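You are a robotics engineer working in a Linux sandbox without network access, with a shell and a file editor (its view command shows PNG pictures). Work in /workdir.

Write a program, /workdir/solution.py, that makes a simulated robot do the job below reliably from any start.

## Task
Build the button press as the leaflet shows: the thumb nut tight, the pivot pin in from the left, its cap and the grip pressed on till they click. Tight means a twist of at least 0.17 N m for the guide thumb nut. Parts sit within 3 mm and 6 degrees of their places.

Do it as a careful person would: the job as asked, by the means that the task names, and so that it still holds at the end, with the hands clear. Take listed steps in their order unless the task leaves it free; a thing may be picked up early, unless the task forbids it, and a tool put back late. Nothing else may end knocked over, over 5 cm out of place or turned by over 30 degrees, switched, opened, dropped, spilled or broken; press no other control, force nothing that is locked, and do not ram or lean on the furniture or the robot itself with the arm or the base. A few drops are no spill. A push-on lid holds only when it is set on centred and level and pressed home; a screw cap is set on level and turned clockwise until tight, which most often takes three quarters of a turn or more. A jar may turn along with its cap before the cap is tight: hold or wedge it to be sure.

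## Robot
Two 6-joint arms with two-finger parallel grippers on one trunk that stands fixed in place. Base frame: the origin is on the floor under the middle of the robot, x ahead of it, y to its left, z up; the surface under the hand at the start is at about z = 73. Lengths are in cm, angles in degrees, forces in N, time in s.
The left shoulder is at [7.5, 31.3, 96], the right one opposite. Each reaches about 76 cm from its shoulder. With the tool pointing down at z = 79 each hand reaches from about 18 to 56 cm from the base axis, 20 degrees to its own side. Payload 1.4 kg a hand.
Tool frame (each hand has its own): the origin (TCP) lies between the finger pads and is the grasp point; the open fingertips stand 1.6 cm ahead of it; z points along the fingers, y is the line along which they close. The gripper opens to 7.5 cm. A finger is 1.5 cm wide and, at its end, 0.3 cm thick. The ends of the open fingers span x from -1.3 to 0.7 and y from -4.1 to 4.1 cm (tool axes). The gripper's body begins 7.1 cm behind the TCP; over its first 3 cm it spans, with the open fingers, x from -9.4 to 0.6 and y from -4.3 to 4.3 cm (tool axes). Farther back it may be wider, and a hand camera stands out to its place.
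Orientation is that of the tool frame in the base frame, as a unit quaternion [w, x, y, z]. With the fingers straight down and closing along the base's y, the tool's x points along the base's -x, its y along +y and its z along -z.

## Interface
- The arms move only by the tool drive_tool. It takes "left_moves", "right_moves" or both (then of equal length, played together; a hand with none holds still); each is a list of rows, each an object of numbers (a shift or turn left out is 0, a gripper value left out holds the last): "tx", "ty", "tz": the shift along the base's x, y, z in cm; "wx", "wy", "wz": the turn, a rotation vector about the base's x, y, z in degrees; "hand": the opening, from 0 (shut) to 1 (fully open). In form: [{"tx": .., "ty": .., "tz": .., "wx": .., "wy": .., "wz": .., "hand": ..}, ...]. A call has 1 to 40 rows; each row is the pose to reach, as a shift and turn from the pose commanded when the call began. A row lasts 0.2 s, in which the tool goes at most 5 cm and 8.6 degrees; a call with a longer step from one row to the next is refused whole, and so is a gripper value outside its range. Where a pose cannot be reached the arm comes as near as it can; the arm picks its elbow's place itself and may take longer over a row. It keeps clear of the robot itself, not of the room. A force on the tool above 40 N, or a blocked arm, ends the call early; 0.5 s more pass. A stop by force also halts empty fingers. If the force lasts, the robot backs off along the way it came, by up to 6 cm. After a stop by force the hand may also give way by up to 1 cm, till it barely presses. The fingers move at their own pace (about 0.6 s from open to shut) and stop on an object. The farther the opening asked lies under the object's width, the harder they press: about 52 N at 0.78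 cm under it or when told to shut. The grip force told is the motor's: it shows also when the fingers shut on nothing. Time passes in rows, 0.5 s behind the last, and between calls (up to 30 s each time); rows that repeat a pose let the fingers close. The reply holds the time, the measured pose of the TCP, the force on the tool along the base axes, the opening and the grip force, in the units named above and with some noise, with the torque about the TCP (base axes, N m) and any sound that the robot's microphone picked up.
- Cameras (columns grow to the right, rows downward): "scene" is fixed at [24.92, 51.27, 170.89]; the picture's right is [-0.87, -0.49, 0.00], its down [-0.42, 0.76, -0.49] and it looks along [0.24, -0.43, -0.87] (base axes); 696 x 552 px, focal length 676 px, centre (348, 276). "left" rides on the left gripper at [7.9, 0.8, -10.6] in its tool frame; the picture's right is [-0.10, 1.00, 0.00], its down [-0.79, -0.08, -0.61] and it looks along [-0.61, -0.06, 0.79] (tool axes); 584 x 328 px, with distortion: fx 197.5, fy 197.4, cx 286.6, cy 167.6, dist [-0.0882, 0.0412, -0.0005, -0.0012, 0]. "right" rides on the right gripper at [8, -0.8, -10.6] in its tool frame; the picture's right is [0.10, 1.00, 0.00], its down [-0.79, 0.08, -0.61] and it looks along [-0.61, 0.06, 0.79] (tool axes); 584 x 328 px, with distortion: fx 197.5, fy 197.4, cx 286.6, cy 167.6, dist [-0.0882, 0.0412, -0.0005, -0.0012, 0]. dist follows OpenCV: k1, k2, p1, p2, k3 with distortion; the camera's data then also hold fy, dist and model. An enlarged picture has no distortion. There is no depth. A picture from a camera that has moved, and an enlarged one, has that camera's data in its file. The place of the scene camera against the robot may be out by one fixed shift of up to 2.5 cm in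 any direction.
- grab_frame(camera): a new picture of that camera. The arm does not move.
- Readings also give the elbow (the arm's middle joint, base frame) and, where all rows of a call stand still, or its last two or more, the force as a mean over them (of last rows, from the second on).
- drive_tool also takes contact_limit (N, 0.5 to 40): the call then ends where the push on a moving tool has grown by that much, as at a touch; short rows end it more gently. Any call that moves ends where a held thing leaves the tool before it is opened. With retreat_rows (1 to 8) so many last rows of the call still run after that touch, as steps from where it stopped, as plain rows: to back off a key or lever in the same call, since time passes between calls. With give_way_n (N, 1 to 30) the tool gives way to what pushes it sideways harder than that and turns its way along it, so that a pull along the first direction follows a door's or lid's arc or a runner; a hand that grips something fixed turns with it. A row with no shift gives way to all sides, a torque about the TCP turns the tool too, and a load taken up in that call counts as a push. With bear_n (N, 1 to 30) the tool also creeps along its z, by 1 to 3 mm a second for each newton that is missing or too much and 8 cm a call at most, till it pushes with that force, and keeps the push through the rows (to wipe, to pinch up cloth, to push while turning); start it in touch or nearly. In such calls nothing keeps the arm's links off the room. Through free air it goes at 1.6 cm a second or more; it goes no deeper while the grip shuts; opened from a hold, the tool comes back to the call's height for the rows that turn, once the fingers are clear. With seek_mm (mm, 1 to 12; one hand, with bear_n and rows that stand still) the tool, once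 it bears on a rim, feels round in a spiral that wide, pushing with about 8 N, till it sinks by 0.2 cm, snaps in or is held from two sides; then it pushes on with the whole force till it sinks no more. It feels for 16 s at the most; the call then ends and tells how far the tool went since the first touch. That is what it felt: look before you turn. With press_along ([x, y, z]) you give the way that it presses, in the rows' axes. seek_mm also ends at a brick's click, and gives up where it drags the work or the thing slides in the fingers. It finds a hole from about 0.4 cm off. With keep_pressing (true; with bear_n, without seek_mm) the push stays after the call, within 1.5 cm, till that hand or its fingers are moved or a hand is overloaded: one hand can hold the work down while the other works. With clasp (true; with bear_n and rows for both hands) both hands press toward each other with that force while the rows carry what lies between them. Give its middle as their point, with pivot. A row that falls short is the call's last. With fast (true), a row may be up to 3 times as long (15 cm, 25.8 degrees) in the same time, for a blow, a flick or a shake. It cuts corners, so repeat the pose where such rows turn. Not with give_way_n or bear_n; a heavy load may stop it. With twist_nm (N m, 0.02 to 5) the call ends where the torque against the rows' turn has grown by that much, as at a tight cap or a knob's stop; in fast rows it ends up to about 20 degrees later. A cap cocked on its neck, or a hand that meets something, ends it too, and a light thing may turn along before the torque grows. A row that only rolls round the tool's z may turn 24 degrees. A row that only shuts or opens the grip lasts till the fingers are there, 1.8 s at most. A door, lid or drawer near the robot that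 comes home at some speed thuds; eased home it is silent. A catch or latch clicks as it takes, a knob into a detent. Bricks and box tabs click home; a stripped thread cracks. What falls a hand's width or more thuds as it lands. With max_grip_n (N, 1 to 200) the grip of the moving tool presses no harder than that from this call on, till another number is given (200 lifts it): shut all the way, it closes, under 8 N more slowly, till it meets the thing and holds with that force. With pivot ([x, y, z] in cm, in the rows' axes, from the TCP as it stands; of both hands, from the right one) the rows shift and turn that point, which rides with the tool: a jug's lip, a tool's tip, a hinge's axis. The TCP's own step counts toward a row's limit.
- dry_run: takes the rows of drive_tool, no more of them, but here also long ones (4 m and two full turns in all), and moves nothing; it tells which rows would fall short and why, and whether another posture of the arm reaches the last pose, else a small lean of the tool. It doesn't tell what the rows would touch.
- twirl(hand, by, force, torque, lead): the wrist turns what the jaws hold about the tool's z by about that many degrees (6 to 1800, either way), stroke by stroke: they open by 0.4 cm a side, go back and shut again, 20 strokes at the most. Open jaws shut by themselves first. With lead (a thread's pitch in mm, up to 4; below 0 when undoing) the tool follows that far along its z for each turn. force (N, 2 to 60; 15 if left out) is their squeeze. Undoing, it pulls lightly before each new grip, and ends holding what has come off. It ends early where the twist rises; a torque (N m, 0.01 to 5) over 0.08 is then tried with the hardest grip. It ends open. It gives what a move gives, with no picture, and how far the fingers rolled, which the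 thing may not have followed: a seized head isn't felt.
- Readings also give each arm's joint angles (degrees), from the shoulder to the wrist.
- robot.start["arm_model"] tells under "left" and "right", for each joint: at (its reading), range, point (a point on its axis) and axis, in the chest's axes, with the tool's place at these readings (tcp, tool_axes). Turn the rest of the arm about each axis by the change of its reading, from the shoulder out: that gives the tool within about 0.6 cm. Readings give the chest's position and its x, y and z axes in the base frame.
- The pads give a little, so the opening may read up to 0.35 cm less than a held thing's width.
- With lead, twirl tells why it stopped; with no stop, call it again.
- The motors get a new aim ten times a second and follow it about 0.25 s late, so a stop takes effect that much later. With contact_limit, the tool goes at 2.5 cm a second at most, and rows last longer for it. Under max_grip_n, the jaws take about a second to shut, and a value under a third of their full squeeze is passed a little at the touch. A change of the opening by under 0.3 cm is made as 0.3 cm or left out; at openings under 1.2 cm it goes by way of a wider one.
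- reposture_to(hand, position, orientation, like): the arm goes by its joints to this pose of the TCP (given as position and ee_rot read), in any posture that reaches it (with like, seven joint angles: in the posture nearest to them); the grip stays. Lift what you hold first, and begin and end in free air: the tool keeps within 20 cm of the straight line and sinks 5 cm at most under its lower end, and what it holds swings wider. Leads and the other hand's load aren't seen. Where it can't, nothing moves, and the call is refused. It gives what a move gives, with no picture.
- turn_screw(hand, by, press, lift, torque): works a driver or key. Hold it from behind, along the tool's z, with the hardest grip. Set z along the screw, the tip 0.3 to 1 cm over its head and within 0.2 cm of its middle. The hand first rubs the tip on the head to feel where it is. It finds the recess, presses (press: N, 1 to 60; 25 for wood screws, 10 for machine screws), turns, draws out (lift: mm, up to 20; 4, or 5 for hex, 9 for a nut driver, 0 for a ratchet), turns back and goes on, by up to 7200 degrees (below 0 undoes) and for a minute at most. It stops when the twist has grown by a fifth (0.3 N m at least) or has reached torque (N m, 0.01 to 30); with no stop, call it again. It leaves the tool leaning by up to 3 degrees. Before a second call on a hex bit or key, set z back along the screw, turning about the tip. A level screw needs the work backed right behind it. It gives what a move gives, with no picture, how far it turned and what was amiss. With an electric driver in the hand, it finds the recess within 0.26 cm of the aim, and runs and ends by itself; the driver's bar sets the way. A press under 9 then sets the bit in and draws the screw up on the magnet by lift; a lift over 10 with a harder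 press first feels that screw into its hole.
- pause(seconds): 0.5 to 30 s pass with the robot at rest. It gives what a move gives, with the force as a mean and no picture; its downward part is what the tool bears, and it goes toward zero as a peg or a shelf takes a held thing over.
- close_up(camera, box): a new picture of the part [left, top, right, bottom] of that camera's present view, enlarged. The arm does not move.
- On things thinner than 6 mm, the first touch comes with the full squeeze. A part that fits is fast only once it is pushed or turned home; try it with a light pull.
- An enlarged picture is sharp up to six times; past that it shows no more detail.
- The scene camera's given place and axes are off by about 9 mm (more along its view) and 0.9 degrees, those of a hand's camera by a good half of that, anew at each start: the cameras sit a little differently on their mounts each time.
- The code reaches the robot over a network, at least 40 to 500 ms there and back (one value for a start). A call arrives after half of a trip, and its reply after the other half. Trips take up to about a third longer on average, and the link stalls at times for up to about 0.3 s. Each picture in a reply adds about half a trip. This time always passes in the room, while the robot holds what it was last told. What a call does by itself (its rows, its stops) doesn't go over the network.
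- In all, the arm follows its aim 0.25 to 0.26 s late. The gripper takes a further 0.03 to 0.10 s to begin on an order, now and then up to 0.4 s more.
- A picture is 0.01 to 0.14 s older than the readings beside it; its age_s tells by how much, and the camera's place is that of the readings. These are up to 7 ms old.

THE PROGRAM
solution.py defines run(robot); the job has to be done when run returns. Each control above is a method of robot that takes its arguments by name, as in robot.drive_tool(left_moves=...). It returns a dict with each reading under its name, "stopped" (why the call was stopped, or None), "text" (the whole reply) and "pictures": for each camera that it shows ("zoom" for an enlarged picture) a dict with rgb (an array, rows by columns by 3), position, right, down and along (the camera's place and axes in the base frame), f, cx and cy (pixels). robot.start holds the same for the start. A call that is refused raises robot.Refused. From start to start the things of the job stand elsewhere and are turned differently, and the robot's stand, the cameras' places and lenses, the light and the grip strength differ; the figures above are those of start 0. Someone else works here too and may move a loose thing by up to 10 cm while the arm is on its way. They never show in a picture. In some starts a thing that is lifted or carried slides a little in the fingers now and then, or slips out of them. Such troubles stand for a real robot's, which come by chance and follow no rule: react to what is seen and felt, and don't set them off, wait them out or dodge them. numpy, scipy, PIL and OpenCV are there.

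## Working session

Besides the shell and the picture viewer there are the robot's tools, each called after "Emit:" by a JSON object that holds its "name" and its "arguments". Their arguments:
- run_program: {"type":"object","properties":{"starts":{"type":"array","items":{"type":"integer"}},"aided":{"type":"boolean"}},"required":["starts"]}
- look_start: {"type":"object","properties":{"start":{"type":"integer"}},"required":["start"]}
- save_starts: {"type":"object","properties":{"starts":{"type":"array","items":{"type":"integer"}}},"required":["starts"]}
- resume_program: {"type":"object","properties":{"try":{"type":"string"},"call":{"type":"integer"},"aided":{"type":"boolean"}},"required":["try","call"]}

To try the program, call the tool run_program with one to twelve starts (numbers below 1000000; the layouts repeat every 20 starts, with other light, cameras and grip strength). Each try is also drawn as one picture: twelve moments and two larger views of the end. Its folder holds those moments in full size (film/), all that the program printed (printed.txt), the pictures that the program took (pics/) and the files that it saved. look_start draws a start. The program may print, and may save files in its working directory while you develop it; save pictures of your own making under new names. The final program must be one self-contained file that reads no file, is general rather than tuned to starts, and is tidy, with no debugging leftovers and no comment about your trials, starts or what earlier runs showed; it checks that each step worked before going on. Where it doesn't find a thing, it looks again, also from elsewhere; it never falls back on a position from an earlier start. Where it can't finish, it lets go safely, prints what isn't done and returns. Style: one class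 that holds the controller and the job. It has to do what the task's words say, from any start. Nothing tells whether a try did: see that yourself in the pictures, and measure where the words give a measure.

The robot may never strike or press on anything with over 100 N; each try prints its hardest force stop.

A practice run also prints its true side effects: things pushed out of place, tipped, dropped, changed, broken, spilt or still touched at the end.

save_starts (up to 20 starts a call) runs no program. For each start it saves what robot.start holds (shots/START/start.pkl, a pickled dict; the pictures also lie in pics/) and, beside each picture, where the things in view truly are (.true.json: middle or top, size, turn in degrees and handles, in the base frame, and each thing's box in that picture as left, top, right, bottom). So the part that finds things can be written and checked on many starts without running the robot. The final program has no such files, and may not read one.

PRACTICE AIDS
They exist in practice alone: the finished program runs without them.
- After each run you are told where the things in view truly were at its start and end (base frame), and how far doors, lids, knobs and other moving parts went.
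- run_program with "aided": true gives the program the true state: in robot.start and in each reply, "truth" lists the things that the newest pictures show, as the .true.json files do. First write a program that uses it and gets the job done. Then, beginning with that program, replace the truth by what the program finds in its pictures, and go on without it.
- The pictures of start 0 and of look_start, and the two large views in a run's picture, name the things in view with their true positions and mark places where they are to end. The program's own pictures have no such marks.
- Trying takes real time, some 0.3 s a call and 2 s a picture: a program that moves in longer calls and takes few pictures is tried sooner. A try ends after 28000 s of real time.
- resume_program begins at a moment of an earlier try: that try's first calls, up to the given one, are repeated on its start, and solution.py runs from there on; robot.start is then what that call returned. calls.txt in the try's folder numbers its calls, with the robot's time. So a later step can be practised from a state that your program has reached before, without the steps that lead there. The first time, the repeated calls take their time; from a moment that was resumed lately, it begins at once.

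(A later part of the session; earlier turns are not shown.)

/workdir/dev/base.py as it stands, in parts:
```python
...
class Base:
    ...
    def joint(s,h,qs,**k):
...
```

```bash
mkdir -p /workdir/src; cd /workdir/src; cat > a_space.py <<'E'
"""Builds the button press of the leaflet with two arms. Lengths in cm, angles in degrees, forces in N."""
from collections import namedtuple

import cv2
import numpy as np
from scipy.spatial import ConvexHull
from scipy.spatial.transform import Rotation

# ---------------------------------------------------------------- poses

X, Y, Z = np.eye(3)


def unit(v):
    v = np.asarray(v, float)
    return v / np.maximum(np.linalg.norm(v, axis=-1, keepdims=True), 1e-12)


def turn(axis, degrees):
    """Rotation matrices about the axis of that number."""
    a = np.radians(np.asarray(degrees, float))
    i, j = (axis + 1) % 3, (axis + 2) % 3
    R = np.zeros(a.shape + (3, 3))
    R[..., axis, axis] = 1
    R[..., i, i] = R[..., j, j] = np.cos(a)
    R[..., j, i] = np.sin(a)
    R[..., i, j] = -np.sin(a)
    return R


def pose(R=np.eye(3), p=(0, 0, 0)):
    R, p = np.asarray(R, float), np.asarray(p, float)
    T = np.zeros(np.broadcast_shapes(R.shape[:-2], p.shape[:-1]) + (4, 4))
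    T[..., :3, :3], T[..., :3, 3], T[..., 3, 3] = R, p, 1
    return T


def shift(*p):
    return pose(p=p[0] if len(p) == 1 else p)


def inverse(T):
    R = np.swapaxes(T[..., :3, :3], -1, -2)
    return pose(R, -(R @ T[..., :3, 3:])[..., 0])


def apply(T, points):
    """Points carried by a pose; many poses give one set of points each."""
    points = np.asarray(points, float)
    return points @ np.swapaxes(T[..., :3, :3], -1, -2) + (T[..., :3, 3] if points.ndim == 1 else T[..., None, :3, 3])


def rotvec(R):
    return Rotation.from_matrix(R).as_rotvec(degrees=True)


def rotation(v):
    return Rotation.from_rotvec(v, degrees=True).as_matrix()


def nudge(T, d):
    """The pose moved by a shift and a turn in its own axes."""
    return T @ pose(rotation(d[..., 3:]), d[..., :3])


def between(A, B):
    """The nudge that takes A to B."""
    D = inverse(A) @ B
    return np.concatenate([D[..., :3, 3], rotvec(D[..., :3, :3])], -1)


def blend(A, B, count):
    """Poses on the straight way from A to B, without A."""
    return nudge(A, np.arange(1, count + 1)[:, None] / count * between(A, B))


def along(z, at=(0, 0, 0)):
    """A pose whose z axis is the given one."""
    z = unit(z)
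    x = unit(np.cross(Y if abs(z[1]) < .9 else -Z, z))
    return pose(np.array([x, np.cross(z, x), z]).T, at)


def heading(v):
    return np.degrees(np.arctan2(v[..., 1], v[..., 0]))


def angle(a, b):
    return np.degrees(np.arccos(np.clip((unit(a) * unit(b)).sum(-1), -1, 1)))


def wrap(degrees):
    return (degrees + 180) % 360 - 180


# ---------------------------------------------------------------- the arms

SIDE = {'left': 1, 'right': -1}
OTHER = {'left': 'right', 'right': 'left'}
LOWEST = np.array([-148., -88, 2, -88, -88, -118])
HIGHEST = np.array([148., 118, 175, 88, 88, 118])
STIFFNESS = np.array([80., 80, 80, 10, 10, 10])
UPPER_ARM, FOREARM, ELBOW_BEND, WRIST_LINK = 26.4, 25.224, 13.761, 7.4
WRIST_TO_TOOL = np.array([4.4, 0, 16.63])
FINGERS_DOWN = np.diag([-1., 1, -1])
FULL_GAP = 7.5


def arm_base(hand):
    return np.array([6, 30 * SIDE[hand], 96.])


def chain(hand, q):
    """Tool pose, shoulder, elbow, end of the forearm and wrist for joint angles."""
    a = np.radians(q)
    out = np.stack([np.cos(a[..., 0]), np.sin(a[..., 0]), 0 * a[..., 0]], -1)

    def link(pitch):
        return np.sin(pitch)[..., None] * out + np.cos(pitch)[..., None] * Z

    pitch = a[..., 1:4].sum(-1)
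    shoulder = arm_base(hand) + 2 * out
    elbow = shoulder + UPPER_ARM * link(a[..., 1])
    cuff = elbow + FOREARM * link(a[..., 1] + a[..., 2] - np.radians(ELBOW_BEND))
    wrist = cuff + WRIST_LINK * link(pitch)
    R = turn(2, q[..., 0]) @ turn(1, np.degrees(pitch) - 180) @ turn(0, q[..., 4]) @ turn(2, q[..., 5]) @ FINGERS_DOWN
    return pose(R, wrist + R @ WRIST_TO_TOOL), shoulder, elbow, cuff, wrist


def forward(hand, q):
    return chain(hand, np.asarray(q, float))[0]


def joints_for(hand, T):
    """Joint angles for tool poses, and the degrees left to the nearest limit (below 0: out of reach)."""
    R = T[..., :3, :3]
    wrist = T[..., :3, 3] - R @ WRIST_TO_TOOL - arm_base(hand)
    swing = heading(wrist)
    M = turn(2, -swing) @ R @ FINGERS_DOWN
    pitch = np.arctan2(M[..., 0, 2], M[..., 2, 2])
    out = np.hypot(wrist[..., 0], wrist[..., 1]) - 2 + WRIST_LINK * np.sin(pitch)
    up = wrist[..., 2] + WRIST_LINK * np.cos(pitch)
    cos = (out ** 2 + up ** 2 - UPPER_ARM ** 2 - FOREARM ** 2) / (2 * UPPER_ARM * FOREARM)
    bend = np.arccos(np.clip(cos, -1, 1))
    lift = np.degrees(np.arctan2(out, up) - np.arctan2(FOREARM * np.sin(bend), UPPER_ARM + FOREARM * np.cos(bend)))
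    elbow = np.degrees(bend) + ELBOW_BEND
    q = np.stack([swing, lift, elbow, np.degrees(pitch) + 180 - lift - elbow,
                  -np.degrees(np.arcsin(np.clip(M[..., 1, 2], -1, 1))),
                  np.degrees(np.arctan2(M[..., 1, 0], M[..., 1, 1]))], -1)
    spare = np.minimum(q - LOWEST, HIGHEST - q).min(-1)
    return q, np.minimum(spare, np.where(cos > 1, -10 - 100 * (cos - 1), (np.degrees(bend) - 18) / 2))


def jacobian(hand, q, point):
    """Motion of a point of the tool (cm, then degrees) for one degree of each joint."""
    T, shoulder, elbow, cuff, wrist = chain(hand, q)
    R = turn(2, q[0])
    axes = np.array([Z, R[:, 1], R[:, 1], R[:, 1], R @ turn(1, q[1:4].sum() - 180)[:, 0], -T[:3, 2]])
    arms = apply(T, point) - np.array([arm_base(hand), shoulder, elbow, cuff, wrist, wrist])
    return np.r_[np.radians(np.cross(axes, arms)).T, axes.T]


def give(hand, q, point, force, torque=(0, 0, 0)):
    """Degrees by which the joints' aims must lead so that a point of the tool pushes with that force."""
    J = jacobian(hand, q, point)
    return np.degrees((np.degrees(J[:3]).T @ force / 100 + J[3:].T @ torque) / STIFFNESS)


def tool_axes(yaw, tilt, roll=0):
    """Fingers down, tilted forward toward the heading yaw, and rolled about themselves."""
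    return turn(2, yaw) @ turn(1, -np.asarray(tilt, float)) @ turn(2, roll) @ FINGERS_DOWN


FINGER = np.array([  # z, lowest x, thickness
    (1.6, -.6, .35), (1.1, -1.05, .42), (.5, -1.6, .52), (-.4, -2.45, .68), (-1.4, -3.4, .85),
    (-2.6, -4.65, 1.45), (-3.9, -6, 2.1), (-5.2, -7.35, 2.7), (-6.5, -8.7, 3.3)])
FINGER_EDGE = .65


def hand_balls(hand, gap):
    """Balls that cover a hand: middle in tool axes, radius, and the spare room that counts as ample."""
    rows = [(x, side * (gap / 2 + y), z, .05 + .06 * (1.6 - z), .1 + .15 * (1.6 - z))
            for z, low, thick in FINGER for x in np.linspace(low, FINGER_EDGE, 2 + int(-low / 1.6))
            for y in (0, thick) for side in (-1, 1)]
    rows += [(x, y, z, .5, 1.2) for x in np.linspace(-9.4, .6, 5) for y in np.linspace(-4.3, 4.3, 5) for z in (-7.1, -10.1)]
    rows += [(-4.4, 0, z, 4, 1.5) for z in (-12, -15, -18)]
    rows += [(x, .09 * x * SIDE[hand], -12.4, 1, 1) for x in np.linspace(0, 7, 6)]
    return np.array(rows + [(8.7, .8 * SIDE[hand], -11.7, 2.1, 1)])


def arm_balls(hand, q):
    """Middles of the balls that cover the arm's links; each has the radius LINK_RADIUS."""
    _, shoulder, elbow, cuff, wrist = chain(hand, q)
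    outward = turn(2, q[..., 0]) @ turn(1, q[..., 1:4].sum(-1) - 180)[..., :1]
    return np.stack([elbow + (cuff - elbow) * f for f in np.linspace(0, 1, 6)]
                    + [(shoulder + elbow) / 2, wrist, wrist + 4.5 * outward[..., 0]], -2)


LINK_RADIUS = 4.8

# ---------------------------------------------------------------- obstacles

Box = namedtuple('Box', 'pose half round')


def box_of(x, y, z, rounding=0.):
    low, high = np.array([x, y, z], float).T
    return Box(shift((low + high) / 2), (high - low) / 2, rounding)


def post(radius, z, x=0., y=0.):
    return box_of((x - radius, x + radius), (y - radius, y + radius), z, radius)


def bar(a, b, radius):
    return Box(along(b - a, (a + b) / 2), np.array([radius, radius, np.linalg.norm(b - a) / 2 + radius]), radius)


def boxes_at(T, boxes):
    return [b._replace(pose=T @ b.pose) for b in boxes]


def distance(points, boxes, far=9.):
    """Signed distance of points to the nearest box, up to far."""
    flat = points.reshape(-1, 3).astype(np.float32)
    best = np.full(len(flat), far, np.float32)
    columns = np.ascontiguousarray(flat.T)
    for b in boxes:
        middle, reach = b.pose[:3, 3], np.abs(b.pose[:3, :3]) @ b.half + far
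        near = np.flatnonzero((np.abs(columns - np.float32(middle)[:, None]) < reach[:, None]).all(0))
        if len(near):
            local = np.float32(b.pose[:3, :3].T) @ (columns[:, near] - np.float32(middle)[:, None])
            x, y, z = np.abs(local) - np.float32(b.half - [b.round, b.round, 0])[:, None]
            side = np.hypot(np.maximum(x, 0), np.maximum(y, 0)) + np.minimum(np.maximum(x, y), 0) - np.float32(b.round)
            d = np.hypot(np.maximum(side, 0), np.maximum(z, 0)) + np.minimum(np.maximum(side, z), 0)
            best[near] = np.minimum(best[near], d)
    return best.reshape(points.shape[:-1])


E
cat > b_vision.py <<'E'
# ---------------------------------------------------------------- shapes, as the cameras see them
# A shape holds points on its edges (with their direction), cones (whose outline depends on the view)
# and convex solids (which hide what lies behind them).

FACES = 14
NOTHING = dict(edges=np.zeros((0, 6)), cones=np.zeros((0, 9)), solids=np.zeros((0, FACES + 2, 4)))


def join(*shapes):
    return {k: np.concatenate([NOTHING[k]] + [s[k] for s in shapes if k in s]) for k in NOTHING}


def moved(T, shape):
    edges, cones, solids = join(shape).values()
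    R = T[:3, :3].T
    normals = solids[..., :3] @ R
    return dict(edges=np.c_[apply(T, edges[:, :3]), edges[:, 3:] @ R],
                cones=np.c_[apply(T, cones[:, :3]), cones[:, 3:6] @ R, cones[:, 6:]],
                solids=np.concatenate([normals, solids[..., 3:] + (normals @ T[:3, 3])[..., None]], -1))


def wire(points, step=.25):
    points, edges = np.array(points, float), []
    for a, b in zip(points, points[1:]):
        n = max(1, round(np.linalg.norm(b - a) / step))
        edges.append(np.c_[a + (np.arange(n)[:, None] + .5) / n * (b - a), np.tile(unit(b - a), (n, 1))])
    return dict(edges=np.vstack(edges))


def ring(radius, at, axis=Z, step=.12):
    a = np.linspace(0, 2 * np.pi, max(16, round(2 * np.pi * radius / step)), endpoint=False)
    edges = np.c_[radius * np.cos(a), radius * np.sin(a), 0 * a, -np.sin(a), np.cos(a), 0 * a]
    return moved(along(axis, at), dict(edges=edges))


def solid(planes):
    planes = np.array(planes, float)
    planes /= np.linalg.norm(planes[:, :3], axis=1)[:, None]
    return dict(solids=planes[np.arange(FACES + 2) % len(planes)][None])


def hull(points):
    return solid(np.unique(ConvexHull(points).equations.round(4), axis=0) * [1, 1, 1, -1])


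def block(x, y, z):
    return solid([(-1, 0, 0, -x[0]), (1, 0, 0, x[1]), (0, -1, 0, -y[0]), (0, 1, 0, y[1]), (0, 0, -1, -z[0]), (0, 0, 1, z[1])])


def loop(x, y, z):
    return [(x[0], y[0], z), (x[1], y[0], z), (x[1], y[1], z), (x[0], y[1], z), (x[0], y[0], z)]


def brick(x, y, z, step=.25):
    low, high = loop(x, y, z[0]), loop(x, y, z[1])
    return join(block(x, y, z), wire(low, step), wire(high, step), *[wire(pair, step) for pair in zip(low[:4], high)])


def rod(a, b, radius):
    a, b = np.array(a, float), np.array(b, float)
    return dict(cones=np.r_[a, unit(b - a), radius, radius, np.linalg.norm(b - a)][None])


def lathe(profile, at=(0, 0, 0), axis=Z):
    """A turned shape from (radius, height) pairs."""
    shapes = [ring(r, (0, 0, z)) for r, z in profile]
    inset = np.cos(np.pi / FACES)
    for (r0, z0), (r1, z1) in zip(profile, profile[1:]):
        if z1 > z0:
            slope = (r1 - r0) / (z1 - z0)
            sides = [(np.cos(a), np.sin(a), -slope * inset, (r0 - slope * z0) * inset)
                     for a in np.arange(FACES) * 2 * np.pi / FACES]
            shapes += [dict(cones=np.array([[0, 0, z0, 0, 0, 1, r0, r1, z1 - z0]])),
                       solid(sides + [(0, 0, -1, -z0), (0, 0, 1, z1)])]
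    return moved(along(axis, at), join(*shapes))


def shadow_of(boxes):
    """Boxes as a shape that only hides."""
    return join(*[moved(b.pose, block(*np.c_[-b.half, b.half])) for b in boxes])


def hidden(points, eye, solids, grow=-.015):
    """Which points have a solid between them and the eye."""
    if not len(solids) or not len(points):
        return np.zeros(len(points), bool)
    normals, points = np.float32(solids[..., :3].reshape(-1, 3).T), np.float32(points)
    room = np.float32(solids[..., 3].ravel() + grow) - points @ normals
    rate = (np.float32(eye) - points) @ normals
    t = (room / np.where(np.abs(rate) < 1e-9, np.float32(1e-9), rate)).reshape(len(points), len(solids), -1)
    entering = rate.reshape(t.shape) <= -1e-9
    return (np.where(entering, t, 0).max(2) < np.where(entering, 1, t).min(2)).any(1)


def contour(shape, eye):
    """Edge points of a shape, with the outlines of its cones as the eye sees them."""
    edges = [shape['edges']]
    for cone in shape['cones']:
        foot, axis, (r0, r1, height) = cone[:3], cone[3:6], cone[6:]
        rise = (eye - foot) @ axis
        side = eye - foot - axis * rise
        cos = (r0 + (r1 - r0) / height * rise) / max(np.linalg.norm(side), 1e-9)
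        if abs(cos) < 1:
            f = np.linspace(0, 1, 2 * max(1, round(height / (.1 if height < 3 else .25))) + 1)[1::2, None]
            side = unit(side)
            across = np.sqrt(1 - cos ** 2) * np.cross(axis, side)
            for out in (side * cos + across, side * cos - across):
                line = axis * height + out * (r1 - r0)
                edges.append(np.c_[foot + out * r0 + f * line, np.tile(unit(line), (len(f), 1))])
    return np.vstack(edges)


# ---------------------------------------------------------------- matching shapes to pictures
# A view is a dict: the picture, its gradients, the lens and the camera's pose.

Match = namedtuple('Match', 'pose score count information')


def make_view(picture, camera):
    rgb = np.asarray(picture['rgb'])
    image = cv2.GaussianBlur(np.log(rgb.astype(np.float32) + 25), (0, 0), 1.)
    gx, gy = cv2.Sobel(image, -1, 1, 0, scale=1 / 8), cv2.Sobel(image, -1, 0, 1, scale=1 / 8)
    total = np.ones((1, 3), np.float32)
    tensor = cv2.merge([cv2.transform(product, total) for product in (gx * gx, gx * gy, gy * gy)])
    grain = np.sqrt(np.percentile(tensor[::3, ::3, 0] + tensor[::3, ::3, 2], 40))
    return dict(rgb=rgb, tensor=tensor, grain=max(.002, 1.5 * float(grain)), camera=camera, f=picture['f'],
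                centre=np.array([picture['cx'], picture['cy']]) - .5, size=np.array(rgb.shape[1::-1]))


def project(view, points):
    seen = apply(inverse(view['camera']), points)
    return view['centre'] + view['f'] * seen[..., :2] / np.maximum(seen[..., 2:], .5)


def on_level(view, pixels, z):
    """Where the rays through pixels meet the height z."""
    pixels = np.asarray(pixels, float)
    rays = np.concatenate([(pixels - view['centre']) / view['f'], np.ones(pixels.shape[:-1] + (1,))], -1)
    rays, eye = rays @ view['camera'][:3, :3].T, view['camera'][:3, 3]
    return eye + rays * (z - eye[2]) / np.minimum(rays[..., 2:], -1e-3)


def in_view(view, points, border=3):
    uv = project(view, points)
    ahead = (points - view['camera'][:3, 3]) @ view['camera'][:3, 2] > 2
    return ahead & ((uv > border) & (uv < view['size'] - 1 - border)).all(-1)


def outline(shape, T, view, cover=NOTHING, border=3):
    """The edge points of a shape at T that the view shows."""
    eye = apply(inverse(T), view['camera'][:3, 3])
    edges = contour(shape, eye)
    edges = edges[in_view(view, apply(T, edges[:, :3]), border)]
    edges = edges[np.abs((unit(eye - edges[:, :3]) * edges[:, 3:]).sum(1)) < .97]
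    edges = edges[~hidden(edges[:, :3], eye, shape['solids'])]
    return edges[~hidden(apply(T, edges[:, :3]), view['camera'][:3, 3], cover['solids'], .03)]


def pixels_of(view, T, edges):
    """Pixels of edge points and the normals there."""
    uv = project(view, apply(T, edges[:, :3]))
    tangent = unit(project(view, apply(T, edges[:, :3] + .01 * edges[:, 3:])) - uv)
    return uv, np.c_[-tangent[:, 1], tangent[:, 0]]


def contrast(tensor, nx, ny):
    across = tensor[..., 0] * nx * nx + 2 * tensor[..., 1] * nx * ny + tensor[..., 2] * ny * ny
    return np.sqrt(np.maximum(3 * across - 2 * (tensor[..., 0] + tensor[..., 2]), 0))


def strength(view, value):
    value = np.maximum(value - .7 * view['grain'], 0)
    return value / (value + 2.5 * view['grain'])


def crossings(view, uv, normals, reach):
    """Offsets and strengths of the picture's edges along each normal."""
    steps = np.arange(-reach - 1, reach + 2.)
    grid = np.float32(uv[:, None] + normals[:, None] * steps[:, None])
    tangent = np.float32(normals[:, None, ::-1] * [1, -1])
    tensor = sum(cv2.remap(view['tensor'], grid + k * tangent, None, cv2.INTER_LINEAR) for k in (-2, 0, 2)) / 3
    value = contrast(tensor, normals[:, :1], normals[:, 1:])
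    before, here, after = value[:, :-2], value[:, 1:-1], value[:, 2:]
    peak = (here >= before) & (here > after)
    fine = .5 * (before - after) / np.minimum(before - 2 * here + after, -1e-9)
    return steps[1:-1] + np.where(peak, fine, 0), np.where(peak, strength(view, here), 0)


def fit(shape, T, views, trust, prior=None, cover=NOTHING, widths=(4, 2, 1)):
    """Draws a shape's edges onto those of the views; trust is the prior's information in the shape's axes."""
    prior = T if prior is None else prior
    for width in widths:
        sets = []
        for view in views:
            edges = outline(shape, T, view, cover)
            if len(edges):
                uv, normals = pixels_of(view, T, edges)
                sets.append((view, edges[:, :3], uv, normals, *crossings(view, uv, normals, int(2.5 * width + 2))))
        if not sets:
            return Match(T, 0., 0, np.zeros((6, 6)))
        for _ in range(4):
            information, pull, scores = np.zeros((6, 6)), -trust @ between(prior, T), []
            for view, points, uv, normals, offsets, strengths in sets:
                M = inverse(view['camera']) @ T
                seen = apply(M, points)
                errors = offsets - ((project(view, apply(T, points)) - uv) * normals).sum(1)[:, None]
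                likeness = strengths * np.exp(-.5 * (errors / width) ** 2)
                best = np.arange(len(points)), likeness.argmax(1)
                J = (np.c_[normals, -(normals * seen[:, :2]).sum(1) / seen[:, 2]] * view['f'] / seen[:, 2:]) @ M[:3, :3]
                J = np.c_[J, np.radians(np.cross(points, J))]
                weight = .3 * likeness[best] / width ** 2
                information += J.T @ (J * weight[:, None])
                pull += J.T @ (weight * errors[best])
                scores.append(likeness[best])
            T = nudge(T, np.linalg.solve(information + trust, pull))
    scores = np.concatenate(scores)
    return Match(T, float(scores.mean()), len(scores), information)


def trust_of(*spread):
    return np.diag(1 / np.array(spread, float) ** 2)


def edge_maps(view, cell):
    """Edge strength in eight directions, pooled over cells of that many pixels."""
    if ('maps', cell) not in view:
        maps = [strength(view, contrast(view['tensor'], np.float32(np.cos(a)), np.float32(np.sin(a))))
                for a in np.arange(8) * np.pi / 8]
        view['maps', cell] = [cv2.dilate(m, np.ones((cell + 1, cell + 1), np.uint8))[::cell, ::cell] for m in maps]
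    return view['maps', cell]


def sweep(shape, T, view, reach, cover, cell):
    """Scores of the shape's outline when it is slid over the picture by up to reach pixels."""
    edges = outline(shape, T, view, cover, -(reach // 2))
    edges, n = edges[::len(edges) // 200 + 1], reach // cell
    total = np.zeros((2 * n + 1, 2 * n + 1), np.float32)
    if len(edges) < 10:
        return total
    uv, normals = pixels_of(view, T, edges)
    maps = edge_maps(view, cell)
    rows, columns = maps[0].shape
    for (x, y), k in zip(np.round(uv / cell).astype(int), np.round(heading(normals) / 22.5).astype(int) % 8):
        x0, x1, y0, y1 = max(x - n, 0), min(x + n + 1, columns), max(y - n, 0), min(y + n + 1, rows)
        if x1 > x0 and y1 > y0:
            total[y0 - y + n:y1 - y + n, x0 - x + n:x1 - x + n] += maps[k][y0:y1, x0:x1]
    return total / len(edges)


def search(shape, poses, view, reach, trust, middle, level=False, cover=NOTHING, cell=2, tries=4):
    """The best fit from several poses, each slid by up to reach cm across the view (with level: over the table)."""
    seeds = []
    for T in poses:
        centre = apply(T, middle)
        depth = max(apply(inverse(view['camera']), centre)[2], 3.)
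        scores = sweep(shape, T, view, int(min(reach * view['f'] / depth, 300)) + cell, cover, cell)
        peaks = np.argwhere((scores == cv2.dilate(scores, np.ones((5, 5)))) & (scores > .75 * scores.max()))
        for y, x in peaks[np.argsort(-scores[tuple(peaks.T)])[:tries]]:
            slide = (np.array([x, y]) - len(scores) // 2) * cell
            step = (on_level(view, project(view, centre) + slide, centre[2]) - centre if level
                    else view['camera'][:3, :2] @ slide * depth / view['f'])
            seeds.append((scores[y, x], shift(step) @ T))
    seeds.sort(key=lambda seed: -seed[0])
    fits = [fit(shape, T, [view], trust, None, cover, (1.5 * cell, 2, 1)) for _, T in seeds[:tries]]
    return max(fits, key=lambda match: match.score, default=Match(poses[0], 0., 0, np.zeros((6, 6))))


E
```

```text
(no output)
```

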